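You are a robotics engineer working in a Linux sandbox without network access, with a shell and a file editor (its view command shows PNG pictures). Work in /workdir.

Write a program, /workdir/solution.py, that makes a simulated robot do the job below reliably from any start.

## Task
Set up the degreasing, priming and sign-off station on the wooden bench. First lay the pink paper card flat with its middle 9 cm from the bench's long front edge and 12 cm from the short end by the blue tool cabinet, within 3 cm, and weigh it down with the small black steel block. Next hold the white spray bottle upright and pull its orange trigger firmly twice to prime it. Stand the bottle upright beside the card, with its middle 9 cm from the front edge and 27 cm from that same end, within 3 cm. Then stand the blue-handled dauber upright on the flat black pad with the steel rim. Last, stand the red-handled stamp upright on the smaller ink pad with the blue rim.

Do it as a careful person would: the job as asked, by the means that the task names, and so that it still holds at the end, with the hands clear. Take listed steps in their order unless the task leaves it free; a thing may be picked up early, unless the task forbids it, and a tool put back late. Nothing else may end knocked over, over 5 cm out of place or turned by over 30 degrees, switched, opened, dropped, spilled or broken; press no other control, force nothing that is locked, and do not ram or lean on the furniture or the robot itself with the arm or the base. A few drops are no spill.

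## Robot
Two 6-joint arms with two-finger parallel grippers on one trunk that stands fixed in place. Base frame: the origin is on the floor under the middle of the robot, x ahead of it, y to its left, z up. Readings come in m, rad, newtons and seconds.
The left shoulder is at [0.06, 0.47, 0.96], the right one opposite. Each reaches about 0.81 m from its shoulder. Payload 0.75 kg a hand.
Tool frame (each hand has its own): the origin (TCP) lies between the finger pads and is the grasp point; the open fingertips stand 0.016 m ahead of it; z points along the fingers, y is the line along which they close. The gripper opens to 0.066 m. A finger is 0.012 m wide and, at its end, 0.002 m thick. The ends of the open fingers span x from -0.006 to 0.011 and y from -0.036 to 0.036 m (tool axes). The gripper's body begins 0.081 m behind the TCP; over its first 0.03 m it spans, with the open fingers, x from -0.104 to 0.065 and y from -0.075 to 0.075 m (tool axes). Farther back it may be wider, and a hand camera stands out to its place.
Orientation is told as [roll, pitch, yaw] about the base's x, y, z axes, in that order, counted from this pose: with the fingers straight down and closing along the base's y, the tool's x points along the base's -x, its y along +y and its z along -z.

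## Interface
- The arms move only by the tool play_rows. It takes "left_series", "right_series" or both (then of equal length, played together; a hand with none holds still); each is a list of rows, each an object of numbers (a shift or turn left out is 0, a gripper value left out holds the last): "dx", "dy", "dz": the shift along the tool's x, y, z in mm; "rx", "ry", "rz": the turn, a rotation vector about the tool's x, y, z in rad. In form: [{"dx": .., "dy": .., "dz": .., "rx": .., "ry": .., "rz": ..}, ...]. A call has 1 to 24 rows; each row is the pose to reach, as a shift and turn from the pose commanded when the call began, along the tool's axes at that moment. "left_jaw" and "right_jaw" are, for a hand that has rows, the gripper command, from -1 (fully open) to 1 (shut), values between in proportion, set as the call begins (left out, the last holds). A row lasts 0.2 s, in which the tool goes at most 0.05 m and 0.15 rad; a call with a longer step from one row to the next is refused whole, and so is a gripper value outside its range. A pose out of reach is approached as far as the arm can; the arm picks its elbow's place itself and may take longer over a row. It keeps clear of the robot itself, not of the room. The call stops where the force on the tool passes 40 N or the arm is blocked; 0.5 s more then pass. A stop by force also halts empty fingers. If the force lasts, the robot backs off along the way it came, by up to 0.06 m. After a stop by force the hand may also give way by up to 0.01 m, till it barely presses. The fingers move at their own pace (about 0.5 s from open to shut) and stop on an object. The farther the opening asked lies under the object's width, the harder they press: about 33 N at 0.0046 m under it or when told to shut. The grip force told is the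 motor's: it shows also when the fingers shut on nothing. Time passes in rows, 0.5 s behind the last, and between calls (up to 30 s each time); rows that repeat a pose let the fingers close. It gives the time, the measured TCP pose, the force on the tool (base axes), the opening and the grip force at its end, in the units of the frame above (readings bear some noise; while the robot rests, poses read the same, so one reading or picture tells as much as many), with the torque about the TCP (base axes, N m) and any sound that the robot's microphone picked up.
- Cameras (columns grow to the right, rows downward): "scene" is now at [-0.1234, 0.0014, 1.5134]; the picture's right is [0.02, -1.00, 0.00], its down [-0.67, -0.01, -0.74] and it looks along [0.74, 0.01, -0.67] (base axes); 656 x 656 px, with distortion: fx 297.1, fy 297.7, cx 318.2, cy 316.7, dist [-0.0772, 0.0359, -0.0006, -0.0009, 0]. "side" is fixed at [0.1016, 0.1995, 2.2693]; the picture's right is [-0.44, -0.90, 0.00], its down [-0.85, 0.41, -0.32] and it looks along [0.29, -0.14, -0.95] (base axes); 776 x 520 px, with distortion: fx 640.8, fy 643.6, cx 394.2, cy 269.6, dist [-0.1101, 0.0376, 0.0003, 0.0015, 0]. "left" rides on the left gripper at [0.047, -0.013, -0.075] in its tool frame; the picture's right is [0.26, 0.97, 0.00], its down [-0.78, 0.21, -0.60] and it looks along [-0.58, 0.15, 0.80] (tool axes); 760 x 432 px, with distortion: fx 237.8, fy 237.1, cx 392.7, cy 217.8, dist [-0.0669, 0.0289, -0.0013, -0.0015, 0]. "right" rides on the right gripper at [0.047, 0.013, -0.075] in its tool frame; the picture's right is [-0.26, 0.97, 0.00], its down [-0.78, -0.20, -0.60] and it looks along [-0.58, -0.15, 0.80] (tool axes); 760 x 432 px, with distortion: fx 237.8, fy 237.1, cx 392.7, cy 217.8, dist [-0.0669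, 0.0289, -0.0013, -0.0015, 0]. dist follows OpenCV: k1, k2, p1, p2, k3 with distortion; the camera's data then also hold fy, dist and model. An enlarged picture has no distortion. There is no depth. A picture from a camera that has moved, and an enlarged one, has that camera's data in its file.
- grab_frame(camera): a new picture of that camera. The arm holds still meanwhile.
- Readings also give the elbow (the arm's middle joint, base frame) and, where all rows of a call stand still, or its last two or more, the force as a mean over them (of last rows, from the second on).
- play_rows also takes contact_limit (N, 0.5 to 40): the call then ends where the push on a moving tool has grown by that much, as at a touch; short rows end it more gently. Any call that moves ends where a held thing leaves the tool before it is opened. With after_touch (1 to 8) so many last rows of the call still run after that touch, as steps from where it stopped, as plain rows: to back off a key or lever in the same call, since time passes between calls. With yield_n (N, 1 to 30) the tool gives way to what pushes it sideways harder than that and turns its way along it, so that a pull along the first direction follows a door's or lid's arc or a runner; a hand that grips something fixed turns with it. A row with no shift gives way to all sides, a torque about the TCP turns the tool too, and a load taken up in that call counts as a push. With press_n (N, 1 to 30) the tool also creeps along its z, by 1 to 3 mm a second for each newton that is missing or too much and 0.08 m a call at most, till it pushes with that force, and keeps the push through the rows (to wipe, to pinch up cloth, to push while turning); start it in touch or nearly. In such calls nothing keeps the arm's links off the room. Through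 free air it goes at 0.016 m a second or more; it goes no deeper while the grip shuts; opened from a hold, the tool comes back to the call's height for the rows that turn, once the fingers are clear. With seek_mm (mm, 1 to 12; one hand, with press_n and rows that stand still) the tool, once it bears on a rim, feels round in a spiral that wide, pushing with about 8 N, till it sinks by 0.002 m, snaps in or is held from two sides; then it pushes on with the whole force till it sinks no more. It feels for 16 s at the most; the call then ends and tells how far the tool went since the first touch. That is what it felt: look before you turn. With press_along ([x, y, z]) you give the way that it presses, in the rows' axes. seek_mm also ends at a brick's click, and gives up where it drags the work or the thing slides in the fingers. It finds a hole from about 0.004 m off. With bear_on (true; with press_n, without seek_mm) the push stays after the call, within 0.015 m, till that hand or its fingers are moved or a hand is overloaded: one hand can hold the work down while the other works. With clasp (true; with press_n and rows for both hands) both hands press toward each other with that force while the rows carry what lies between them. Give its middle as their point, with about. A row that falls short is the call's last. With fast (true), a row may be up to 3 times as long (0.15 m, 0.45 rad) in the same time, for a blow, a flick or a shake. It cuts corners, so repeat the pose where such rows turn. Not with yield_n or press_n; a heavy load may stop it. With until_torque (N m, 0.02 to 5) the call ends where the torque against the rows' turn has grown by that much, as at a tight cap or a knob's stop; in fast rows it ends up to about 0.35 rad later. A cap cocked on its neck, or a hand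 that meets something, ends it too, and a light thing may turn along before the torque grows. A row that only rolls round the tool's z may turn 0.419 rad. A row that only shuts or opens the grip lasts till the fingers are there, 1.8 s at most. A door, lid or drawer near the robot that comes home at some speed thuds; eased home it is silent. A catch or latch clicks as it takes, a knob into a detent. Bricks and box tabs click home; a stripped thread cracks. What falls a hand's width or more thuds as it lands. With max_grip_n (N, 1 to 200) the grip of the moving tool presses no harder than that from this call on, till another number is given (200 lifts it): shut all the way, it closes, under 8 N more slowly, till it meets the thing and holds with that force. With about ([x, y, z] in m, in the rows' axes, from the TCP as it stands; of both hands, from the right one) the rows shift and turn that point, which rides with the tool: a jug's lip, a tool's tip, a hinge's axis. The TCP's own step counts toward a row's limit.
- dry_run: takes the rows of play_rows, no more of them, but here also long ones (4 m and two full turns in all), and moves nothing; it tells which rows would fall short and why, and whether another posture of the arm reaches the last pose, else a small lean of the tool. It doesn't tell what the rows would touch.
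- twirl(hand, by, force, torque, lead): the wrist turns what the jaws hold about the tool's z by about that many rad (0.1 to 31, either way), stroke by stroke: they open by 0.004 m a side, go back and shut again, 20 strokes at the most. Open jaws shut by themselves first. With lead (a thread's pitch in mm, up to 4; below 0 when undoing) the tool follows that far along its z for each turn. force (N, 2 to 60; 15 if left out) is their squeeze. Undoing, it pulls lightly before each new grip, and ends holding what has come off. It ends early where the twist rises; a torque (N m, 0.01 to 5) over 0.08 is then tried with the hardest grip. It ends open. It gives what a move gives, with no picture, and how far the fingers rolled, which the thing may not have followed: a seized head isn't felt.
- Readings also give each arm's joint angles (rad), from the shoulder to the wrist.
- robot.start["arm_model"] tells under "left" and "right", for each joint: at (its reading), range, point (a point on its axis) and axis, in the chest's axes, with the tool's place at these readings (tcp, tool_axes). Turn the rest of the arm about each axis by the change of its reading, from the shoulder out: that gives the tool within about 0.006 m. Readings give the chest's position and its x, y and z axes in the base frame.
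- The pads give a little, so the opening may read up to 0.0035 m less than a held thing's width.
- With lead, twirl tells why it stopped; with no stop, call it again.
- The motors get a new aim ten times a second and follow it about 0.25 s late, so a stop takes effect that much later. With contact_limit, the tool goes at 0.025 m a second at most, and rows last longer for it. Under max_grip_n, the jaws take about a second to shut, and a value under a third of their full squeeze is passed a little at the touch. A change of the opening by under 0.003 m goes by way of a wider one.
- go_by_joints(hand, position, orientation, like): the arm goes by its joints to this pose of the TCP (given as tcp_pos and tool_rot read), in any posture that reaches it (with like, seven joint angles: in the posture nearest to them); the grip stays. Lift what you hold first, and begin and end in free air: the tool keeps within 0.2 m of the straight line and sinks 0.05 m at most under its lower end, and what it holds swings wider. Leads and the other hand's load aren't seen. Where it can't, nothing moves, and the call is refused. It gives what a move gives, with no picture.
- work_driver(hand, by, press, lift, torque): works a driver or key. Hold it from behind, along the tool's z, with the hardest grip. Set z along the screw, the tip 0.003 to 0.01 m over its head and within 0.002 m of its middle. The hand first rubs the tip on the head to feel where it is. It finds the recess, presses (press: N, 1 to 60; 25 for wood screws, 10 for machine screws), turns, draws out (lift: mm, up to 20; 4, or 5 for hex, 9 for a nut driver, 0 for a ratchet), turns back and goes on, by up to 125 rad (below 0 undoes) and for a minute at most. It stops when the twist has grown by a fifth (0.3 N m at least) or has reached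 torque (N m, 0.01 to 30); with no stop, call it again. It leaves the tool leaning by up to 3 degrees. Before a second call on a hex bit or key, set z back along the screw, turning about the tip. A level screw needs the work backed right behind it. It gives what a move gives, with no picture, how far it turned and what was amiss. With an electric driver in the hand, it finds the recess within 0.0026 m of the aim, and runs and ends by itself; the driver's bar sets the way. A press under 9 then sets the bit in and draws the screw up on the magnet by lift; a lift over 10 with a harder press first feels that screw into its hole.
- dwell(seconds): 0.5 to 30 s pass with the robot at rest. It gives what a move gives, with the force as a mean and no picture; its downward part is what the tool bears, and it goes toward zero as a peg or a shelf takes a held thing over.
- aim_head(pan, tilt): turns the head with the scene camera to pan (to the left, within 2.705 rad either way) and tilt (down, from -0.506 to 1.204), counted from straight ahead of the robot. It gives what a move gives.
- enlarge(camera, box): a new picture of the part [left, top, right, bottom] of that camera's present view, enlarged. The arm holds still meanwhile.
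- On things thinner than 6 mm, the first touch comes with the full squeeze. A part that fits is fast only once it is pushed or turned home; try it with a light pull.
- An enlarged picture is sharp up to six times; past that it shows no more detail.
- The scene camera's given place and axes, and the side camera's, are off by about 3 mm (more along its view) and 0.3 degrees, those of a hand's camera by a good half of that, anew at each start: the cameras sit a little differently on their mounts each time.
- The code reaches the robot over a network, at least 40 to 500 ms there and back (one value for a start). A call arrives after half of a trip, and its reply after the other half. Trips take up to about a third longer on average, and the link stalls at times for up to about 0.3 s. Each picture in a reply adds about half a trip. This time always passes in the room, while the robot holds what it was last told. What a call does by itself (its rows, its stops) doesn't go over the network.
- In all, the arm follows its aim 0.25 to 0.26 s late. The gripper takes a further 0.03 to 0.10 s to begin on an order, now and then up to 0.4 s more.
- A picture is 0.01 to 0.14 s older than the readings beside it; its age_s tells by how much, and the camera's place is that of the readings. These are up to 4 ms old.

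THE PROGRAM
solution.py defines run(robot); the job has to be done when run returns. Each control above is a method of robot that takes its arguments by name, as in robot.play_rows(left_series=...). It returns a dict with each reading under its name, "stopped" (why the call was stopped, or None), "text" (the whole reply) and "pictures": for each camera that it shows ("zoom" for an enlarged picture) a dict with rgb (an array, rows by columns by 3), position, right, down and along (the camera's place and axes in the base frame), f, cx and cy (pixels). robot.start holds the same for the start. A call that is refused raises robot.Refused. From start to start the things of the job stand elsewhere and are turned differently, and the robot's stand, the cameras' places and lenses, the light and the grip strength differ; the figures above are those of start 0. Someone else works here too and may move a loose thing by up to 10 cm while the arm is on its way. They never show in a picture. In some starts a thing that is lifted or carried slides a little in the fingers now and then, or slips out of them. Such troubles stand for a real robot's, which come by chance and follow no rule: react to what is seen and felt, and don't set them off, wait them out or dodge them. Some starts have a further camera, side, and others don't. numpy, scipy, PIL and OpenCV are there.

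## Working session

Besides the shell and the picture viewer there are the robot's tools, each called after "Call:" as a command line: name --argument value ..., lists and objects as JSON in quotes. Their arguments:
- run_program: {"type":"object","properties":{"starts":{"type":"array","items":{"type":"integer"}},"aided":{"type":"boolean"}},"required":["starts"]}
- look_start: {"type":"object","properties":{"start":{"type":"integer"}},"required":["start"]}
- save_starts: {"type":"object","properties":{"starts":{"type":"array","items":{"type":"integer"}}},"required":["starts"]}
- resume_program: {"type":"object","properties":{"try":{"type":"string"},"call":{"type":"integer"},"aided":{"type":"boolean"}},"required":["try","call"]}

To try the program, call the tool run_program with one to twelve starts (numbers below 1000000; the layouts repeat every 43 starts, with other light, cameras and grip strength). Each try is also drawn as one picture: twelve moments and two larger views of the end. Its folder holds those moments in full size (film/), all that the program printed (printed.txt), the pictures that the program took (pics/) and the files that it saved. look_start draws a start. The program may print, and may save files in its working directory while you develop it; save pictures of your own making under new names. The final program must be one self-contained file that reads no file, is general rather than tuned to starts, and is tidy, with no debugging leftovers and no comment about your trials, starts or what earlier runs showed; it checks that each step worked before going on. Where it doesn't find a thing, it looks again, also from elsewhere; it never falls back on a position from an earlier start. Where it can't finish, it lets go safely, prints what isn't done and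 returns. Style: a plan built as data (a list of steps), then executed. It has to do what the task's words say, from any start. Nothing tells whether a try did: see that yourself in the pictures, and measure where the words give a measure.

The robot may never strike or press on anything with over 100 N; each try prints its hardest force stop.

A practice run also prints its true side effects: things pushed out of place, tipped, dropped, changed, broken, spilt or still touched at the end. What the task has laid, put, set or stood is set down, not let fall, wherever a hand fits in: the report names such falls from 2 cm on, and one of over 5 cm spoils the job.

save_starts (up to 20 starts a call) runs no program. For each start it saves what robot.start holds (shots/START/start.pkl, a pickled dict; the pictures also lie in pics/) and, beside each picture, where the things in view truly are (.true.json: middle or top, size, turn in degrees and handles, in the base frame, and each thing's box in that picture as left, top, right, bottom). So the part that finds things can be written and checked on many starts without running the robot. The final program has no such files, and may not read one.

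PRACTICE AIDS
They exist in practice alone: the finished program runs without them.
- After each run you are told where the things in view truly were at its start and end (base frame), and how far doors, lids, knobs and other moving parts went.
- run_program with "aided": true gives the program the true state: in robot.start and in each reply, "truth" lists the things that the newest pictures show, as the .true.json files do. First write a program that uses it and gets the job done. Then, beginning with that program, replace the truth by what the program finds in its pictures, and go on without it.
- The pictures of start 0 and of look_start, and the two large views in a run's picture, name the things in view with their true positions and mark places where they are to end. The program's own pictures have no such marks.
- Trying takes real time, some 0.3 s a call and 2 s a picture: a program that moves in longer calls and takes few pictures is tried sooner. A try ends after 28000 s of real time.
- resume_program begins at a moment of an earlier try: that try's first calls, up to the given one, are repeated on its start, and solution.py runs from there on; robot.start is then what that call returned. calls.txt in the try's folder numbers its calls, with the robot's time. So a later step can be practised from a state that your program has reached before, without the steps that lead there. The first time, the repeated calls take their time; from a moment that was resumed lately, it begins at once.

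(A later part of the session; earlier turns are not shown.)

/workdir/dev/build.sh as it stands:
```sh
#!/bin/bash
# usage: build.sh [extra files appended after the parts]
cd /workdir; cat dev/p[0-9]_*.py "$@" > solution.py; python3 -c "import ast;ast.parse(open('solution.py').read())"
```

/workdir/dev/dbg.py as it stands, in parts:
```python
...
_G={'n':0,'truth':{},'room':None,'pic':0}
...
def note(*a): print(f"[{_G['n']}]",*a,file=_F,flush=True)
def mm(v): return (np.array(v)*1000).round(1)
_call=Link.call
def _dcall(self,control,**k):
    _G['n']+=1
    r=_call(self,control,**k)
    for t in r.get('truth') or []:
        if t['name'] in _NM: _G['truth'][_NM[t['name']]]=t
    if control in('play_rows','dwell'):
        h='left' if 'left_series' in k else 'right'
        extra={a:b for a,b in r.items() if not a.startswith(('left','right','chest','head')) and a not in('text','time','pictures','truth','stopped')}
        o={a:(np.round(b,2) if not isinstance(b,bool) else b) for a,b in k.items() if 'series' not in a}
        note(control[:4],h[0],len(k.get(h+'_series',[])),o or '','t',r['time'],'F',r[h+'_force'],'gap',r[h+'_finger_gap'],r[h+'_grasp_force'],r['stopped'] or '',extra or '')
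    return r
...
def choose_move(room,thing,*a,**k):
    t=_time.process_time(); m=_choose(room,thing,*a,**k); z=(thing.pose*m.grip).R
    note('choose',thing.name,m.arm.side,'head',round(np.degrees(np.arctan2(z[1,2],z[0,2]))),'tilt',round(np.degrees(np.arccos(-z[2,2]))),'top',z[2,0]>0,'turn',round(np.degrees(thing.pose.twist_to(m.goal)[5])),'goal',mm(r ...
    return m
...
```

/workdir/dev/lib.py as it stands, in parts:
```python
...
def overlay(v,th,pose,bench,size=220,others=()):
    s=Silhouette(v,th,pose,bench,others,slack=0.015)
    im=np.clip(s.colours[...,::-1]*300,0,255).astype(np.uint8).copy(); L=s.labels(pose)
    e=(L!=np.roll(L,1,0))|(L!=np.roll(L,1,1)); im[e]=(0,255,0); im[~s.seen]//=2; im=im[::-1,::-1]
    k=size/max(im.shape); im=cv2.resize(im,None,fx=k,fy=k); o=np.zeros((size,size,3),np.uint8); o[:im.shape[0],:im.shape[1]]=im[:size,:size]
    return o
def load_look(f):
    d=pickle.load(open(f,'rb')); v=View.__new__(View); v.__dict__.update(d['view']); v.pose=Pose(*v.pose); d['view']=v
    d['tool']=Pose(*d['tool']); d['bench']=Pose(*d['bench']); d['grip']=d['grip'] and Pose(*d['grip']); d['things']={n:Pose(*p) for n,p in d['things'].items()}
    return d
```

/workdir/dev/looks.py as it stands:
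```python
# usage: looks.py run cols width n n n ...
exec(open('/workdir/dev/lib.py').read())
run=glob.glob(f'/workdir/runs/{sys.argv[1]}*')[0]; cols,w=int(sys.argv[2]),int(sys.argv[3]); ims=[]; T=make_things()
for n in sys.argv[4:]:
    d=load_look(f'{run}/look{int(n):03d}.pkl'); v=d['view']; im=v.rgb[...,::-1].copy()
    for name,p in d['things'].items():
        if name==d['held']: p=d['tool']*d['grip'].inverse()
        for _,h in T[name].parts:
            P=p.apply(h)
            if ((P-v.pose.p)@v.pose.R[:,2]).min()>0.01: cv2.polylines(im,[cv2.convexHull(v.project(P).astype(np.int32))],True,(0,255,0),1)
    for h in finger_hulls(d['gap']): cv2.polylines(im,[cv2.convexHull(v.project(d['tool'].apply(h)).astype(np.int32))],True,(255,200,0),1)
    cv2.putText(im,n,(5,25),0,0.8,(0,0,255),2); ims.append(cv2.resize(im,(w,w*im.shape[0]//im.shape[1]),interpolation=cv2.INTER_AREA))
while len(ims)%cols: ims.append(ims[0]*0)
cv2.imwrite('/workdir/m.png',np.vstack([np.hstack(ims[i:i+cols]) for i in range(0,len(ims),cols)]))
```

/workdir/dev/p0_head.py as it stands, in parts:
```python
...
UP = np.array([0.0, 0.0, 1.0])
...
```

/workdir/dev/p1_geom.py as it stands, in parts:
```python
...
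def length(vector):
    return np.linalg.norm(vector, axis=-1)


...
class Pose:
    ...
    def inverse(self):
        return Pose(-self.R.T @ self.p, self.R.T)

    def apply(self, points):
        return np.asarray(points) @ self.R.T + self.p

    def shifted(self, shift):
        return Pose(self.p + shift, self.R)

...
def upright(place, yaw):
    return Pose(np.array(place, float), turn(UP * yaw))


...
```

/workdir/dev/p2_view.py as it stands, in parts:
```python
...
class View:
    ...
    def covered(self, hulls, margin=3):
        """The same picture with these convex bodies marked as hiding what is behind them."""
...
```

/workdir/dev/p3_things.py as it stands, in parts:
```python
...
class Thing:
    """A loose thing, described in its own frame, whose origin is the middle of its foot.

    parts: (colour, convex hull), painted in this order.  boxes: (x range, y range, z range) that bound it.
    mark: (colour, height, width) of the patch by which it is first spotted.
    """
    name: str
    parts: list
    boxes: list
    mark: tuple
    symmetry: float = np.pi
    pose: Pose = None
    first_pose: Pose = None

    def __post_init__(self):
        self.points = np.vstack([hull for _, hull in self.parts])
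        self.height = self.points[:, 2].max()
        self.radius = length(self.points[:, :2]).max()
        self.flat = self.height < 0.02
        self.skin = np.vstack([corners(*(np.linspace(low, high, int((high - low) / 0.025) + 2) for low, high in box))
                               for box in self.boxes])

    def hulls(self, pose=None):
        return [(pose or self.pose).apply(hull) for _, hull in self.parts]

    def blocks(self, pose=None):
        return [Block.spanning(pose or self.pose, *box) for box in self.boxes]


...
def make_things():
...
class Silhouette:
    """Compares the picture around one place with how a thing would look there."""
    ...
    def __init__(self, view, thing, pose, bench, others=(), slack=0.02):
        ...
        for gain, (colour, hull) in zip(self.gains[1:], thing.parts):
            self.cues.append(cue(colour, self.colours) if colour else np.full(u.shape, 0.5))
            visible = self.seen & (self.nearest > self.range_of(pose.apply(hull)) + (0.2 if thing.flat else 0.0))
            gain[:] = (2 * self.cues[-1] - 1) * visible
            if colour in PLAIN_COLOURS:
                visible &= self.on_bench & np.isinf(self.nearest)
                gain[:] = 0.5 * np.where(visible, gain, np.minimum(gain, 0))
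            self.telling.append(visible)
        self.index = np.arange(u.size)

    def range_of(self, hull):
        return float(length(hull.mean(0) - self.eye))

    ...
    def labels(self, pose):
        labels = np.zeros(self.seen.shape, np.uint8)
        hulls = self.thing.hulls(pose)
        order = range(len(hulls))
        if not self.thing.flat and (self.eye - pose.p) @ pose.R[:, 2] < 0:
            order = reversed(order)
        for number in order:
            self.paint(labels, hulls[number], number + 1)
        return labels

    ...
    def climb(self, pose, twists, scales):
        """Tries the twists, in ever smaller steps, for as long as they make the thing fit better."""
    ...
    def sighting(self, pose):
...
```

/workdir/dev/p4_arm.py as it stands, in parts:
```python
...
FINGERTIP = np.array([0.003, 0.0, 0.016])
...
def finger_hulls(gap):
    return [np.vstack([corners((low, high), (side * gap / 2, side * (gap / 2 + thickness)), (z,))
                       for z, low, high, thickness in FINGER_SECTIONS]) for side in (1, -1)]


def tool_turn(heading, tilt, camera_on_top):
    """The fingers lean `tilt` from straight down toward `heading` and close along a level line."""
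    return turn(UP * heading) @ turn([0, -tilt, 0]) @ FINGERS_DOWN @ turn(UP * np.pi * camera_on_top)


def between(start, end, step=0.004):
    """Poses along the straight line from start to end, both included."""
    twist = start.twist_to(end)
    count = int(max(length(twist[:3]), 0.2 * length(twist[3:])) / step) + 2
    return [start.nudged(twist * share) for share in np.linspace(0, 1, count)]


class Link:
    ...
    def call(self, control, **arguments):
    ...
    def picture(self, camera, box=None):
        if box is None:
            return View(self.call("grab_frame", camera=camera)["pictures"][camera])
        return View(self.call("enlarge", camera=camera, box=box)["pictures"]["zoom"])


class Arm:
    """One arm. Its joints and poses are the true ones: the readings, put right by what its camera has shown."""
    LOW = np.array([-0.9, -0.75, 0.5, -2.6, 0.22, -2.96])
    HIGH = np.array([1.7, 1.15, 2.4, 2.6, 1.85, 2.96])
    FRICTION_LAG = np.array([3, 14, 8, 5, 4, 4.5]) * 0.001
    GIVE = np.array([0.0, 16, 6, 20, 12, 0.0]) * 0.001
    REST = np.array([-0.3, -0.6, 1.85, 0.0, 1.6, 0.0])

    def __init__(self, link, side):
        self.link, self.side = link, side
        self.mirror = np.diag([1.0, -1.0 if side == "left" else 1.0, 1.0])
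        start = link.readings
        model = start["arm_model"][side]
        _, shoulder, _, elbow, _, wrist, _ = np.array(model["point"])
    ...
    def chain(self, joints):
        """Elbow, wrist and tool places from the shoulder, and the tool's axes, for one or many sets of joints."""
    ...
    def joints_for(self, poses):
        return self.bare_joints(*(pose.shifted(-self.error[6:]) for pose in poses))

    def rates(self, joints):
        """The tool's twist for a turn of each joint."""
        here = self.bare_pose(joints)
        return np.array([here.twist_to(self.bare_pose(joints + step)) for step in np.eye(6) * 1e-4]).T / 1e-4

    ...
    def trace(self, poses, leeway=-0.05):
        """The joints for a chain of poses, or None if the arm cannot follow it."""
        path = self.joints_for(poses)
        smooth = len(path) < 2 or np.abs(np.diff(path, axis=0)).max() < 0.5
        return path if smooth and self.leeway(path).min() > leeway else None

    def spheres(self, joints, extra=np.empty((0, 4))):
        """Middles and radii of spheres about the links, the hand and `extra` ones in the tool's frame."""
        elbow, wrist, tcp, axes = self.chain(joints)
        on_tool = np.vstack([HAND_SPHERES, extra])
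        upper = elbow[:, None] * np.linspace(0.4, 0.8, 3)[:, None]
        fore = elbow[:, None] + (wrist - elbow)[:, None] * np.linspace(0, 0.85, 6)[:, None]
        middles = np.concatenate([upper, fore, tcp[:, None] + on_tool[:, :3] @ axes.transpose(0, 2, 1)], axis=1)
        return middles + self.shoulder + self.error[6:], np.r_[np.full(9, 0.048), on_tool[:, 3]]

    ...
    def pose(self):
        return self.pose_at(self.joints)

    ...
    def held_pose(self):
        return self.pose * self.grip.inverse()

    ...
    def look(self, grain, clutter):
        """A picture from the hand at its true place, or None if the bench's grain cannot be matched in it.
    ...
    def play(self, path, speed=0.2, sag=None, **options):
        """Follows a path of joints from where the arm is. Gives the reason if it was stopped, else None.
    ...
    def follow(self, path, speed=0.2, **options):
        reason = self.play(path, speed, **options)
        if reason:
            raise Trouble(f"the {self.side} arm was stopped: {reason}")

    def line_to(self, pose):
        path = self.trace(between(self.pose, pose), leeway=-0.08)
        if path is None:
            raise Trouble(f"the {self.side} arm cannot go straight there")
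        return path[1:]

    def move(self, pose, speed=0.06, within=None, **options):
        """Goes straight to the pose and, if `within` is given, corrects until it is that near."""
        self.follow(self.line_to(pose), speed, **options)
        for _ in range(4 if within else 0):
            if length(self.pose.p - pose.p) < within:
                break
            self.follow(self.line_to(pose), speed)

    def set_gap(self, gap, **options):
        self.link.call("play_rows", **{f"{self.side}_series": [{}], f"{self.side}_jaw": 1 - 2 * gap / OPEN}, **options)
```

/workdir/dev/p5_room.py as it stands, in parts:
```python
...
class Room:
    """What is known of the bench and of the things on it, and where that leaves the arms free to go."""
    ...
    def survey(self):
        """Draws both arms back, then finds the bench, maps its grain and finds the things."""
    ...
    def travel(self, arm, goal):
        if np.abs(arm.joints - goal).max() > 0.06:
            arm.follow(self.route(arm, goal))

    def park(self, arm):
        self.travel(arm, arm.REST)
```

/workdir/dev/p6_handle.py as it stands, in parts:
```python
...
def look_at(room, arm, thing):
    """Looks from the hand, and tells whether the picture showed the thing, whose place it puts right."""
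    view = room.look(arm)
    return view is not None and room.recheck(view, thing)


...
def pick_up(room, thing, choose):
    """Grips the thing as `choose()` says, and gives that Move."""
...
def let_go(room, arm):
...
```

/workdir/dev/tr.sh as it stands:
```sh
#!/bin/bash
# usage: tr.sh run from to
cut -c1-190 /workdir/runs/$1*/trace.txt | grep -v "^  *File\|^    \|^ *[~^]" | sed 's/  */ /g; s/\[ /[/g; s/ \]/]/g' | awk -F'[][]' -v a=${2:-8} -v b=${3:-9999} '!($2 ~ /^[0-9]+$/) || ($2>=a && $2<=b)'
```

```bash
cd /workdir; python3 - <<'E'
import re
p='dev/p4_arm.py'; s=open(p).read()
s=s.replace("GIVE = np.array([0.0, 16, 6, 20, 12, 0.0]) * 0.001","GIVE = np.array([0.0, 5.5, 6, 20, 12, 0.0]) * 0.001")
s=s.replace('''    def spheres(self, joints, extra''','''    def outward(self, poses, lean):
        """The poses, moved outward where needed so that the upper arm, now at `lean`, never rises under a load."""
        joints = self.joints_for(poses)
        wrists = self.chain(joints)[1]
        slant = np.maximum.accumulate(np.maximum(joints[:, 1], lean)) - self.crook
        drop = self.upper * np.cos(slant) - wrists[:, 2]
        reach = self.upper * np.sin(slant) + np.sqrt(np.maximum(self.fore ** 2 - drop ** 2, 0))
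        shifts = wrists * [1, 1, 0] * (reach / length(wrists[:, :2]) - 1)[:, None]
        return [pose.shifted(shift) for pose, shift in zip(poses, shifts)]

    def spheres(self, joints, extra''')
open(p,'w').write(s)
p='dev/dbg.py'; s=open(p).read()
s=s.replace('''def _dcall(self,control,**k):
    _G['n']+=1
    r=_call(self,control,**k)''','''def _dcall(self,control,**k):
    _G['n']+=1
    r=_call(self,control,**k); _G['last']=r''')
open(p,'w').write(s)
E
cat > dev/x5.py <<'E'

def turns(place, step=15): return [(upright(place,np.radians(a)),0.0) for a in range(0,360,step)]
def snap(room,arm,tag=''):
    view=room.link.picture(arm.side); read=view.pose*arm.mount.inverse()
    view=view.covered([read.apply(h) for h in finger_hulls(arm.gap)]); view.pose=arm.pose*arm.mount; view.wood=arm.wood
    rm=room; L=room.arms['left']
    th={n:(t.pose.p,t.pose.R) for n,t in rm.things.items() if t.pose}
    if L.held: th['bottle']=(L.held_pose.p,L.held_pose.R)
    pickle.dump(dict(view=view.__dict__|{'pose':(view.pose.p,view.pose.R)},side=arm.side,tool=(arm.pose.p,arm.pose.R),gap=arm.gap,held=None,grip=None,bench=(rm.bench.p,rm.bench.R),things=th,truth=dict(_G['truth'])),open(f"look{_G['n']:03d}.pkl",'wb'))
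    tr=[t for t in _G['last'].get('truth') or [] if 'bottle' in t['name']]
    note('snap',tag,[(t.get('centre'),t.get('tilt'),t.get('now'),t.get('foot_top_z')) for t in tr])
    return view
SH=np.eye(6)[:3]*0.001
def run(robot):
    room=Room(robot); T=room.things
    try:
        room.survey()
        th=T['bottle']; arm=room.arms['left']; R=room.arms['right']
        m=pick_up(room,th,lambda:choose_move(room,th,turns(room.bench.apply([.09,.28,0])),[arm]))
        sag0=arm.sag; note('rates',arm.rates(arm.joints)[2],arm.joints); P=arm.pose
        up=lambda pose: arm.trace(arm.outward(between(arm.pose,pose),arm.joints[1]),-0.08)[1:]
        arm.follow(up(P.shifted(UP*0.02)),0.04,sag=sag0+6*arm.GIVE*arm.rates(arm.joints)[2])
        b=arm.held_pose; note('held',mm(b.p),np.degrees(b.lean))
        push=Pose(np.array([.044,0,.208]),tool_turn(np.pi,np.radians(85),True))*Pose(-FINGERTIP)
        back=lambda d: b*push*Pose(np.array([0,0,d]))
        room.travel(R,R.joints_for([back(-.08)])[0])
        v=room.look(R) or snap(room,R)
        R.move(back(-.04)); v=room.look(R)
        R.set_gap(0.004)
        for d in (-.02,-.008):
            v=snap(room,R); s=Silhouette(v,th,b,room.bench,[]); nb=s.climb(b,SH,(4,2,1,0.5))[1]; note('align',mm(nb.p-b.p),s.sighting(nb).fit); b=nb
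            R.move(back(d),within=0.002)
        snap(room,R); L0=arm.pose.p
        for d in (0,5,10,15,20,25,30,-8):
            R.move(back(d/1000),speed=0.03); note('   left',mm(arm.pose.p-L0),arm.force); snap(room,R,d)
        R.play(R.line_to(back(.025)),speed=0.08); note(_G['last']['text'][-300:]); snap(room,R)
        R.move(back(-.05)); snap(room,R); room.park(R)
        g=m.goal
        arm.follow(up(g.shifted(UP*.02)*arm.grip),0.08); snap(room,arm)
        arm.follow(up(g.shifted(UP*-.004)*arm.grip),0.03,sag=sag0); snap(room,arm); let_go(room,arm); look_at(room,arm,th); room.park(arm)
    except Exception:
        note(traceback.format_exc()); print(traceback.format_exc()[-300:])
E
bash dev/build.sh dev/dbg.py dev/x5.py
```

```text
(no output)
```

Call:
run_program --starts '[41]' --aided true

```text
start 41: the program ran to its end; ended at 75 s after 60 calls; force stops 0; side effects: spray trigger was pressed out of turn; picture: runs/016_start41/film.png
truly, at the start (base frame, m): index card middle [0.4, -0.13, 0.901], turned -180.0 degrees; fitting bench top top [0.68, 0.85, 0.9], turned -90.0 degrees; setting block middle [0.38, -0.32, 0.912], turned -180.0 degrees; spray bottle middle [0.431, -0.031, 1.035], turned 90.0 degrees; spray bottle trigger middle [0.431, -0.067, 1.125], turned to -0.0 degrees (shut 0.0, open 20.0); primer dauber middle [0.386, 0.412, 0.942], turned -12.0 degrees; primer pad middle [0.423, 0.217, 0.909], turned 17.0 degrees; rubber stamp middle [0.518, -0.256, 0.939], turned 115.0 degrees; ink pad middle [0.421, -0.221, 0.907], turned -168.0 degrees; plastic cup middle [0.45, 0.56, 0.95], turned -180.0 degrees; adhesive nozzle middle [0.59, 0.505, 0.93], turned -180.0 degrees; adhesive nozzle middle [0.62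, 0.585, 0.93], turned -180.0 degrees; kitchen scale tare button middle [0.414, 0.725, 0.919], slid to -0.0 (shut 0.0, open 0.002); sponge middle [0.65, 0.4, 0.916]; measuring jug middle [0.63, 0.24, 0.972], turned 20.0 degrees; adhesive nozzle middle [0.695, 0.53, 0.93], turned -180.0 degrees
truly, at the end (base frame, m): index card middle [0.4, -0.13, 0.902], turned 180.0 degrees; fitting bench top top [0.68, 0.85, 0.9], turned -90.0 degrees; setting block middle [0.38, -0.32, 0.912], turned -180.0 degrees; spray bottle middle [0.42, -0.067, 1.036], turned 91.0 degrees; spray bottle trigger middle [0.42, -0.1, 1.128], turned to -0.0 degrees (shut 0.0, open 20.0); primer dauber middle [0.386, 0.412, 0.942], turned -12.0 degrees; primer pad middle [0.423, 0.217, 0.909], turned 17.0 degrees; rubber stamp middle [0.518, -0.256, 0.939], turned 115.0 degrees; ink pad middle [0.421, -0.221, 0.907], turned -168.0 degrees; plastic cup middle [0.45, 0.56, 0.95], turned -180.0 degrees; kitchen scale tare button middle [0.414, 0.725, 0.919], slid to -0.0 (shut 0.0, open 0.002); adhesive nozzle middle [0.59, 0.505, 0.93], turned -180.0 degrees; kitchen scale middle [0.5, 0.78, 0.909], turned -90.0 degrees; adhesive nozzle middle [0.62, 0.585, 0.93], turned -180.0 degrees
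truly, parts that move: spray bottle trigger turns from 0 (shut) to 20 (open) degrees: -0 at the start, -0 to 20 on the way, -0 at the end; kitchen scale tare button slides from 0 (shut) to 2 (open) mm: -0 at the start, -0 to -0 on the way, -0 at the end; warming oven door turns from 0 (shut) to 110 (open) degrees: 0 at the start, 0 to 0 on the way, 0 at the end; warming oven heat dial turns from 0 (shut) to 270 (open) degrees: -0 at the start, -0 to -0 on the way, -0 at the end; right fitting bench drawer slides from 0 (shut) to 465 (open) mm: 0 at the start, 0 to 0 on the way, 0 at the end
```

```bash
cd /workdir; bash dev/tr.sh 016 15 70 | cut -c1-200; tail -5 runs/016*/printed.txt; ls runs/016*
```

```text
[15] play l 3 t 24.1 F [-12.8, 10.1, -1.4] gap 0.059 0.2 
[15] at [430.4 -18.9 191.9] miss [-0.3 -0.5 0.9] [0. 0.2 -0.] dq [1. -1. -2. -2. -1. 7.] lead [1. 8. -10. 8. 13. 3.]
[16] play l 1 {'left_jaw': 1.0} t 25.7 F [0.1, 2.6, 2.9] gap 0.028 32.6 
[16] rates [0. -0.589 -0.394 0.155 0.081 0.] [0.645 0.497 1.424 1.801 1.015 1.162]
[17] play l 6 t 27.5 F [-10.4, 8.9, -11.8] gap 0.028 32.9 
[17] at [436.2 -24.1 204.1] miss [0.2 -0.6 -7.4] [0.6 0.3 0.2] dq [2. 5. 11. 2. -6. -8.] lead [0. -24. -26. 28. 9. 4.]
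[17] held [435.1 -25.1 912.6] 0.6232790030780029
[18] play r 19 t 32.1 F [-8.9, -5.3, -0.2] gap 0.066 0.0 
[18] at [415.6 -151.2 218.1] miss [-15.4 15.7 -6.5] [-0.6 2.4 3.5] dq [42. 12. -1. -16. 18. 34.] lead [4. 9. -16. -4. -13. 11.]
[19] look right fix [-9.1 7.5 -9.7] [-2.1 1. 1.4] err [10. 3. 4. -38. 2. 22. -3. 5. -0.] 0.3
[20] play r 3 t 33.9 F [-13.4, -5.9, -1.9] gap 0.066 0.1 
[20] at [432.9 -127.6 222.7] miss [0.4 -0.5 1.2] [-0.2 0. -0.] dq [-1. -2. -5. -7. -1. 9.] lead [6. 11. -11. 3. -12. -8.]
[21] look right fix [1.9 1.7 0.3] [-0.2 0.6 0.1] err [11. 4. 3. -42. 2. 35. -1. 6. 1.] 0.6
[22] play r 1 {'right_jaw': 0.88} t 35.9 F [-5.9, -2.7, 1.2] gap 0.0033 0.1 
[23] snap [([0.436, -0.036, 1.049], 0, None, [0.914, 1.184]), ([0.436, -0.072, 1.14], None, -0.0, None)]
[23] align [-0.5 10. -5.] 0.024540564929263792
[24] play r 3 t 37.4 F [-12.7, -7.4, -0.6] gap 0.0033 0.1 
[24] at [432. -97.4 212.8] miss [-0.7 -0.2 -2.1] [-0.1 0.3 -0.1] dq [0. -1. 8. 3. -1. -2.] lead [4. 9. -14. -6. -4. 3.]
[25] play r 2 t 38.5 F [-12.6, -4.9, -2.3] gap 0.0033 0.0 
[25] at [431.9 -96.1 214.1] miss [-0.8 1. -0.8] [-0.2 0.1 0.2] dq [2. 2. -2. -6. 0. 5.] lead [-1. 7. -11. -11. 2. 6.]
[26] snap [([0.436, -0.036, 1.05], 0, None, [0.915, 1.185]), ([0.436, -0.073, 1.14], None, -0.0, None)]
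[26] align [0. -9.5 9.] 0.0039764809948594675
[27] play r 2 t 39.8 F [5.2, 1.0, -6.3] gap 0.0033 0.0 
[27] at [433.8 -96.2 220.7] miss [0.7 -1.5 -2.3] [-0.3 0.4 0.1] dq [-4. 2. 1. -6. 4. 6.] lead [6. -23. -12. -5. -9. -0.]
[28] play r 2 t 40.8 F [0.0, -1.1, -7.1] gap 0.0033 0.0 
[28] at [434.5 -95. 225.8] miss [1.4 -0.3 2.8] [0.3 -0.4 -0.1] dq [-2. 1. -7. 3. 2. -2.] lead [8. -24. -6. 2. -10. -7.]
[29] play r 2 t 41.8 F [14.6, 5.1, -0.9] gap 0.0033 0.1 
[29] at [432.3 -94.4 220.7] miss [-0.8 0.3 -2.4] [-0.2 0.3 -0.] dq [2. -0. 6. -0. -3. 1.] lead [7. -24. 4. -7. -8. 1.]
[30] play r 2 t 42.9 F [-0.9, 1.1, -6.8] gap 0.0033 0.0 
[30] at [433.1 -94.2 223.9] miss [-0. 0.5 0.9] [-0.1 -0.1 0.] dq [1. -1. -4. -4. -2. 4.] lead [-0. -22. -8. -2. 2. -8.]
[31] snap [([0.436, -0.036, 1.05], 0, None, [0.915, 1.185]), ([0.436, -0.073, 1.14], None, -0.0, None)]
[32] play r 2 t 44.1 F [-12.1, -11.9, -1.1] gap 0.0033 0.1 
[32] at [436.3 -90.6 227.6] miss [2.9 -3.9 5.2] [0.4 -0.7 -0.4] dq [-10. -6. -5. 2. 3. -4.] lead [16. 11. -3. 5. -9. -8.]
[32] left [2.6 1.8 -0.2] [-2.2 3.8 -7.3]
[33] snap 0 [([0.438, -0.037, 1.05], 3, None, [0.912, 1.187]), ([0.439, -0.069, 1.142], None, -0.0, None)]
[34] play r 2 t 45.4 F [-7.6, -13.3, 1.6] gap 0.0033 0.1 
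[34] at [437.6 -85.9 226.1] miss [4. -4.1 4.1] [0.8 0.3 -1.] dq [-10. -6. 3. 16. -3. 1.] lead [25. 17. -6. -10. -6. -0.]
[34] left [4.3 3.6 -1.1] [-1.2 4.8 -8.6]
[35] snap 5 [([0.44, -0.037, 1.049], 4, None, [0.911, 1.188]), ([0.44, -0.065, 1.141], None, 5.3, None)]
[36] play r 2 t 46.7 F [-9.6, -16.8, 2.7] gap 0.0033 0.0 {'heard': 'click'}
[36] at [436.5 -80.4 224.6] miss [2.7 -3.6 3.] [0.2 0. -0.2] dq [-10. -2. -5. -2. 6. 6.] lead [35. 19. -2. -19. -12. -7.]
[36] left [4.7 4. -2.1] [-1.2 7.2 -9.4]
[37] snap 10 [([0.441, -0.037, 1.048], 6, None, [0.907, 1.188]), ([0.439, -0.06, 1.14], None, 12.4, None)]
[38] play r 2 t 47.9 F [-6.5, -18.6, 4.5] gap 0.0032 0.0 
[38] at [437.2 -75.2 223.2] miss [3.3 -3.5 2.] [0.1 -0. -0.7] dq [-8. -5. 2. 3. -4. 1.] lead [43. 24. -3. -11. -8. -17.]
[38] left [6.2 5. -2.8] [-1.4 7.8 -9.9]
[39] snap 15 [([0.443, -0.037, 1.047], 6, None, [0.906, 1.188]), ([0.44, -0.055, 1.14], None, 19.8, None)]
[40] play r 2 t 49.2 F [-6.3, -24.2, 4.4] gap 0.0032 0.0 
[40] at [440.2 -72.5 222.2] miss [6.1 -5.7 1.4] [0.3 -0.4 -0.9] dq [-15. -1. -0. 6. 1. -8.] lead [58. 24. -3. -17. -9. -7.]
[40] left [9.1 7.4 -3.7] [-1.2 11.9 -10.]
[41] snap 20 [([0.446, -0.034, 1.046], 6, None, [0.905, 1.187]), ([0.443, -0.053, 1.139], None, 20.0, None)]
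[42] play r 3 t 50.7 F [-3.1, -30.3, 4.1] gap 0.0032 0.1 
[42] at [442.7 -70.3 221.6] miss [8.4 -8.4 1.2] [0. -0.1 -1.4] dq [-21. -4. 2. 1. -3. -0.] lead [80. 28. -5. -28. -6. 0.]
[42] left [11.5 10.1 -4.3] [-1.7 15.2 -9.9]
[43] snap 25 [([0.449, -0.032, 1.045], 6, None, [0.904, 1.186]), ([0.446, -0.05, 1.138], None, 20.0, None)]
[44] play r 3 t 52.1 F [-1.6, -38.7, 5.8] gap 0.003 0.0 
[44] at [445.7 -67.9 221.1] miss [11.2 -11.1 1.1] [0.2 0.1 -1.7] dq [-29. -2. 2. 4. 0. 1.] lead [108. 30. -6. -22. -6. -1.]
[44] left [14.1 12.2 -4.8] [-1.1 16.6 -11.1]
[45] snap 30 [([0.452, -0.03, 1.045], 6, None, [0.904, 1.186]), ([0.449, -0.048, 1.138], None, 20.0, None)]
[46] play r 5 t 54.0 F [12.5, 9.4, -1.9] gap 0.0034 0.0 
[46] at [395.2 -56.2 202.] miss [-37.9 38.5 -21.] [-2.3 0.5 6.5] dq [104. 31. 1. -30. -2. -6.] lead [-2. -29. 9. -1. 4. -4.]
[46] left [-0.1 0.7 -3.6] [-4.8 4.2 -9.2]
[47] snap -8 [([0.435, -0.04, 1.046], 6, None, [0.906, 1.186]), ([0.433, -0.067, 1.14], None, -0.0, None)]
[48] play r 3 t 55.5 F [-19.8, -8.2, -4.0] gap 0.0026 0.2 
[48] at [423.7 -59. 223.3] miss [-10.6 2.8 2.9] [0.3 -0.1 1.8] dq [11. -10. 8. -4. 20. 1.] lead [-12. 9. -16. 13. -24. 4.]
[48] angles: [0.504, 0.251, 0.0, 1.644, 1.721, 1.052, 1.199]
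right_elbow: [0.1781, -0.4095, 1.2378]
right joints allow a turn about the tool's z of: [1.745, -4.189]
chest position: [0.0002, -0.0, 0.9599]
chest axes: [[1.0, 0.0, -0.0001], [0.0, 1.0, 0.0], [0.0001, 0.0, 1.0]]
head pan, tilt: [0.087, 0.663]
[49] snap [([0.444, -0.035, 1.048], 7, None, [0.908, 1.189]), ([0.445, -0.061, 1.142], None, -0.0, None)]
[50] play r 7 t 57.8 F [14.7, 5.9, -0.9] gap 0.0035 0.0 
[50] at [442.7 -141. 225.3] miss [11.1 -4.5 -1.] [0.1 0. -1.7] dq [-15. 13. -13. 6. -13. -0.] lead [2. -31. 13. -3. -3. -5.]
[51] snap [([0.436, -0.034, 1.047], 2, None, [0.911, 1.183]), ([0.438, -0.07, 1.138], None, -0.0, None)]
[52] play r 20 t 62.6 F [8.0, -0.5, 6.9] gap 0.0035 0.0 
[52] at [267.9 -527.5 247.] miss [-3.4 2.2 1.9] [1.2 -1.1 0.5] dq [-27. -18. 6. 35. 0. -26.] lead [29. -13. 7. -38. -3. 22.]
[53] play l 3 t 63.9 F [-16.0, 15.1, -7.4] gap 0.0275 33.1 
[53] at [420. -60.7 220.6] miss [-3.7 -0.4 9.] [-0.6 -1. -0.2] dq [5. -13. -2. -0. -1. -5.] lead [-5. -14. -17. 38. 12. -4.]
[54] snap [([0.42, -0.071, 1.063], 2, None, [0.927, 1.2]), ([0.42, -0.105, 1.155], None, -0.0, None)]
[55] play l 6 t 66.0 F [1.6, -1.6, 8.3] gap 0.0275 33.1 
[55] at [423.7 -57.8 193.6] miss [-0.1 2.5 6.1] [-0.8 -0.2 0.2] dq [-3. -12. 9. 15. 4. -10.] lead [-2. 13. 6. 6. 2. -3.]
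[56] snap [([0.422, -0.068, 1.037], 2, None, [0.9, 1.173]), ([0.424, -0.102, 1.128], None, -0.0, None)]
[57] play l 1 {'left_jaw': -0.79} t 67.2 F [0.4, 0.4, 4.3] gap 0.0592 0.0 
[58] play l 5 t 68.9 F [15.2, -12.4, -3.3] gap 0.0592 0.0 
[58] at [426.5 -1. 177.9] miss [2.7 -2.9 -9.2] [0.8 0.5 0.3] dq [3. 18. -7. -2. -10. 0.] lead [-4. -40. 10. 10. 10. -5.]
[59] look left fix [-0.3 0.3 -0.1] [-0. -0. -0.] err [13. 5. 2. -70. 27. 5. -1. -3. -1.] 0.5
[59] fit bottle 0.67 0.57 moved [-6.7 1.2] 1 true [-2.4 5.]
[60] play l 21 t 74.5 F [7.9, 1.4, 7.4] gap 0.0592 0.1 
[60] at [266.7 527.8 248.8] miss [-4.4 -4.9 5.7] [-0.9 -1.6 -0.3] dq [-9. -25. -1. 27. 6. -5.] lead [5. -15. 12. -17. 5. 0.]
calls.txt
film
film.png
look010.pkl
look012.pkl
look014.pkl
look019.pkl
look021.pkl
look023.pkl
look026.pkl
look031.pkl
look033.pkl
look035.pkl
look037.pkl
look039.pkl
look041.pkl
look043.pkl
look045.pkl
look047.pkl
look049.pkl
look051.pkl
look054.pkl
look056.pkl
look059.pkl
pics
printed.txt
solution.py
trace.txt
```

View /workdir/runs/016_start41/film.png

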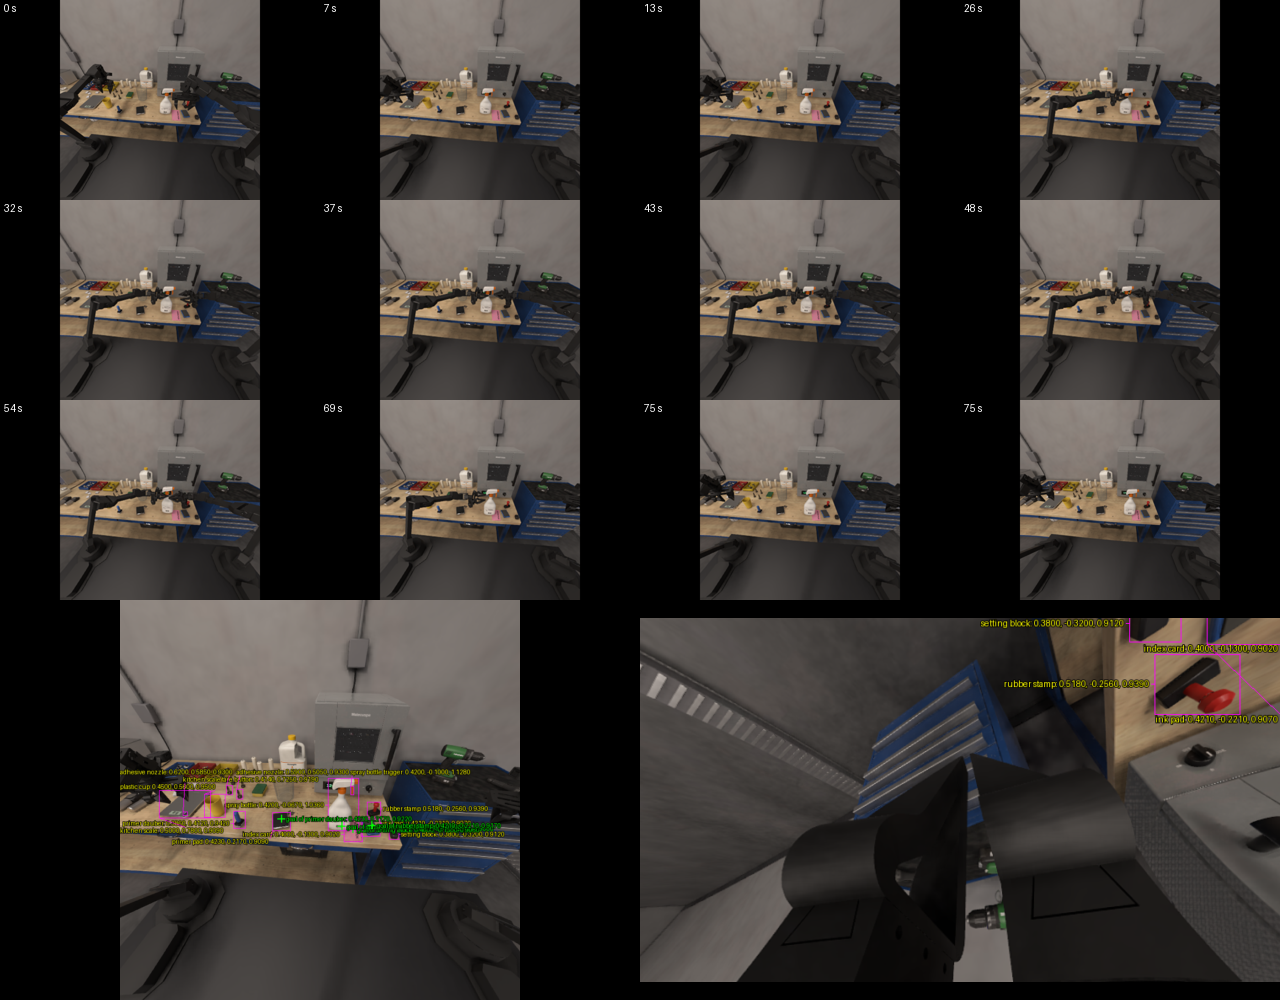

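```bash
cd /workdir; python3 dev/looks.py 016 2 760 19 21 23 31 37 41
```

```text
(no output)
```

View /workdir/m.png

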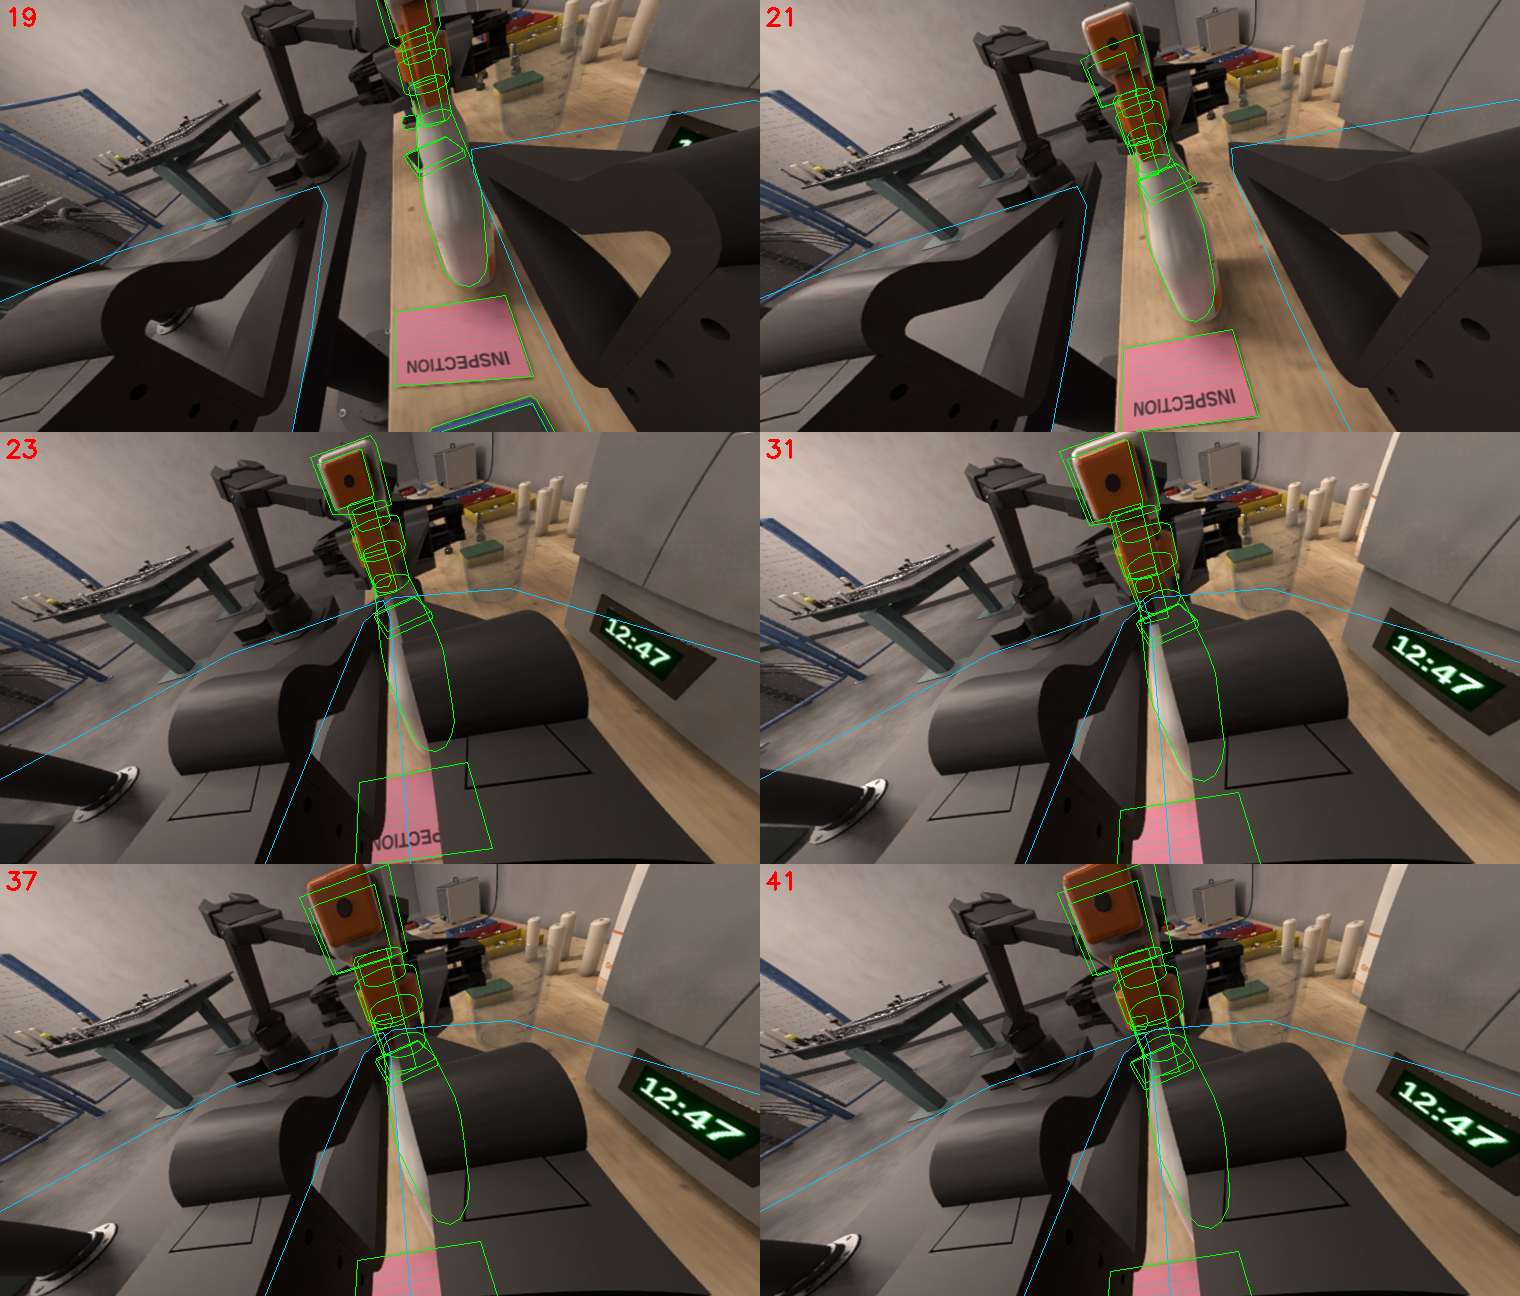

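```bash
cd /workdir; python3 - <<'E'
p='dev/p3_things.py'; s=open(p).read()
s=s.replace('''        self.index = np.arange(u.size)
''','''        self.index = np.arange(u.size)
        ranges = [self.range_of(hull) for hull in thing.hulls(pose)]
        self.order = range(len(ranges)) if thing.flat else np.argsort(ranges)[::-1].tolist()
''')
s=s.replace('''        order = range(len(hulls))
        if not self.thing.flat and (self.eye - pose.p) @ pose.R[:, 2] < 0:
            order = reversed(order)
        for number in order:''','''        for number in self.order:''')
s=s.replace("parts: (colour, convex hull), painted in this order.  boxes:","parts: (colour, convex hull), from the bottom up.  boxes:")
open(p,'w').write(s)
E
cat > dev/t6.py <<'E'
exec(open('/workdir/dev/lib.py').read())
run=glob.glob(f'/workdir/runs/{sys.argv[1]}*')[0]; T=make_things(); th=T['bottle']; ims=[]
SH=np.eye(6)[:3]*0.001
b0=load_look(f'{run}/look023.pkl')['things']['bottle']
for n in sys.argv[2:]:
    d=load_look(f'{run}/look{int(n):03d}.pkl'); v=d['view']
    for off in ([0,0,0],[.006,0,.005],[-.006,.005,-.005]):
        b=b0.shifted(off)
        s=Silhouette(v,th,b,d['bench'],[]); nb=s.climb(b,SH,(4,2,1,0.5))[1]
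        print(n,(nb.p-b0.p).round(4)*1000,round(s.sighting(nb).fit,2),d['truth']['bottle']['centre'],b0.p.round(4))
    ims.append(overlay(v,th,nb,d['bench'],400))
cv2.imwrite('/workdir/m.png',np.hstack(ims))
E
python3 dev/t6.py 016 19 21 23 26 31; python3 dev/t2.py 2>&1 | tail -12
cat > dev/x6.py <<'E'

def run(robot):
    room=Room(robot); T=room.things
    try:
        room.survey()
        R=room.arms['right']
        pad=T['ink pad']; arm=R
        Rt=tool_turn(0.2,np.radians(30),False)
        tip=lambda h: Pose(pad.pose.p+[0,0,h+.014],Rt)*Pose(-FINGERTIP)
        arm.set_gap(0.045)
        room.travel(arm,arm.joints_for([tip(0.06)])[0]); look_at(room,arm,pad)
        arm.move(tip(0.02),within=0.003); look_at(room,arm,pad)
        arm.move(tip(0.002),speed=0.02); o=dict(press_n=3,press_along=(arm.pose.R.T@-UP).tolist())
        room.link.call('play_rows',right_series=[{}]*4,**o)
        d=np.array([.075,0.05,0])
        arm.move(arm.pose.shifted(d),speed=0.04,**o); pad.pose=pad.pose.shifted(d*.9)
        arm.move(arm.pose.shifted(UP*0.04),within=0.01); look_at(room,arm,pad); room.park(arm)
    except Exception:
        note(traceback.format_exc()); print(traceback.format_exc()[-300:])
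E
bash dev/build.sh dev/dbg.py dev/x6.py
```

```text
19 [-3.  5. -3.] 0.64 [0.436, -0.036, 1.049] [ 0.4356 -0.0267  0.9144]
19 [-3.   8.5 -3. ] 0.64 [0.436, -0.036, 1.049] [ 0.4356 -0.0267  0.9144]
19 [-3. 13. -5.] 0.63 [0.436, -0.036, 1.049] [ 0.4356 -0.0267  0.9144]
21 [-2.   4.  -1.5] 0.66 [0.436, -0.036, 1.049] [ 0.4356 -0.0267  0.9144]
21 [-1.5  9.5 -1.5] 0.64 [0.436, -0.036, 1.049] [ 0.4356 -0.0267  0.9144]
21 [-1.5  3.  -1.5] 0.65 [0.436, -0.036, 1.049] [ 0.4356 -0.0267  0.9144]
23 [ 0.5  4.  -1. ] 0.03 [0.436, -0.036, 1.049] [ 0.4356 -0.0267  0.9144]
23 [ 0.5  2.5 -0.5] 0.03 [0.436, -0.036, 1.049] [ 0.4356 -0.0267  0.9144]
23 [ 0.   5.5 -1. ] 0.03 [0.436, -0.036, 1.049] [ 0.4356 -0.0267  0.9144]
26 [ 0. 11. -4.] 0.01 [0.436, -0.036, 1.05] [ 0.4356 -0.0267  0.9144]
26 [ 0.   8.5 -4. ] 0.79 [0.436, -0.036, 1.05] [ 0.4356 -0.0267  0.9144]
26 [ 0.   9.5 -4. ] 0.01 [0.436, -0.036, 1.05] [ 0.4356 -0.0267  0.9144]
31 [0. 8. 0.] 0.02 [0.436, -0.036, 1.05] [ 0.4356 -0.0267  0.9144]
31 [0.5 7.  0. ] 0.81 [0.436, -0.036, 1.05] [ 0.4356 -0.0267  0.9144]
31 [-0.5 12.5  0. ] 0.02 [0.436, -0.036, 1.05] [ 0.4356 -0.0267  0.9144]
primer pad (0.91, 1.0, array([10.3, -2.8])) 0.32
block (0.94, 0.73, array([ 4.8, -4.1])) 0.27
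['card', 'stamp', 'ink pad', 'block'] 0.11
['bottle'] 0.05
['dauber', 'primer pad'] 0.07
   card 0.95 1.0 [ 6.9 -4.3] 0.0
   bottle 0.88 0.77 [3.7 0.2] 1.5
   stamp 0.85 1.0 [ 6.2 -4.4] -1.2
   dauber 0.72 1.0 [10.  -0.2] 0.5
   ink pad 0.78 1.0 [ 8.3 -5.1] -0.3
   primer pad 0.94 0.99 [ 5.9 -3.3] -0.1
   block 0.92 0.74 [ 4.3 -4.1] -5.2
```

Call:
run_program --starts '[41]' --aided true

```text
start 41: the program ran to its end; ended at 32 s after 20 calls; force stops 0; side effects: ink pad was pushed out of place; picture: runs/017_start41/film.png
truly, at the start (base frame, m): index card middle [0.4, -0.13, 0.901], turned -180.0 degrees; fitting bench top top [0.68, 0.85, 0.9], turned -90.0 degrees; setting block middle [0.38, -0.32, 0.912], turned -180.0 degrees; spray bottle middle [0.431, -0.031, 1.035], turned 90.0 degrees; spray bottle trigger middle [0.431, -0.067, 1.125], turned to -0.0 degrees (shut 0.0, open 20.0); primer dauber middle [0.386, 0.412, 0.942], turned -12.0 degrees; primer pad middle [0.423, 0.217, 0.909], turned 17.0 degrees; rubber stamp middle [0.518, -0.256, 0.939], turned 115.0 degrees; ink pad middle [0.421, -0.221, 0.907], turned -168.0 degrees; plastic cup middle [0.45, 0.56, 0.95], turned -180.0 degrees; adhesive nozzle middle [0.59, 0.505, 0.93], turned -180.0 degrees; adhesive nozzle middle [0.62, 0.585, 0.93], turned -180.0 degrees; kitchen scale tare button middle [0.414, 0.725, 0.919], slid to -0.0 (shut 0.0, open 0.002); sponge middle [0.65, 0.4, 0.916]; measuring jug middle [0.63, 0.24, 0.972], turned 20.0 degrees; adhesive nozzle middle [0.695, 0.53, 0.93], turned -180.0 degrees
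truly, at the end (base frame, m): index card middle [0.403, -0.122, 0.903], turned -167.0 degrees; fitting bench top top [0.68, 0.85, 0.9], turned -90.0 degrees; setting block middle [0.38, -0.32, 0.912], turned -180.0 degrees; spray bottle middle [0.431, -0.03, 1.035], turned 90.0 degrees; spray bottle trigger middle [0.431, -0.067, 1.125], turned to -0.0 degrees (shut 0.0, open 20.0); primer dauber middle [0.386, 0.412, 0.942], turned -12.0 degrees; primer pad middle [0.423, 0.217, 0.909], turned 17.0 degrees; rubber stamp middle [0.518, -0.256, 0.939], turned 115.0 degrees; ink pad middle [0.499, -0.17, 0.907], turned -167.0 degrees; plastic cup middle [0.45, 0.56, 0.95], turned -180.0 degrees; kitchen scale tare button middle [0.414, 0.725, 0.919], slid to -0.0 (shut 0.0, open 0.002); adhesive nozzle middle [0.59, 0.505, 0.93], turned -180.0 degrees; kitchen scale middle [0.5, 0.78, 0.909], turned -90.0 degrees; adhesive nozzle middle [0.62, 0.585, 0.93], turned -180.0 degrees
truly, parts that move: spray bottle trigger turns from 0 (shut) to 20 (open) degrees: -0 at the start, -0 to -0 on the way, -0 at the end; kitchen scale tare button slides from 0 (shut) to 2 (open) mm: -0 at the start, -0 to -0 on the way, -0 at the end; warming oven door turns from 0 (shut) to 110 (open) degrees: 0 at the start, 0 to 0 on the way, 0 at the end; warming oven heat dial turns from 0 (shut) to 270 (open) degrees: -0 at the start, -0 to -0 on the way, -0 at the end; right fitting bench drawer slides from 0 (shut) to 465 (open) mm: 0 at the start, 0 to 0 on the way, 0 at the end
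```

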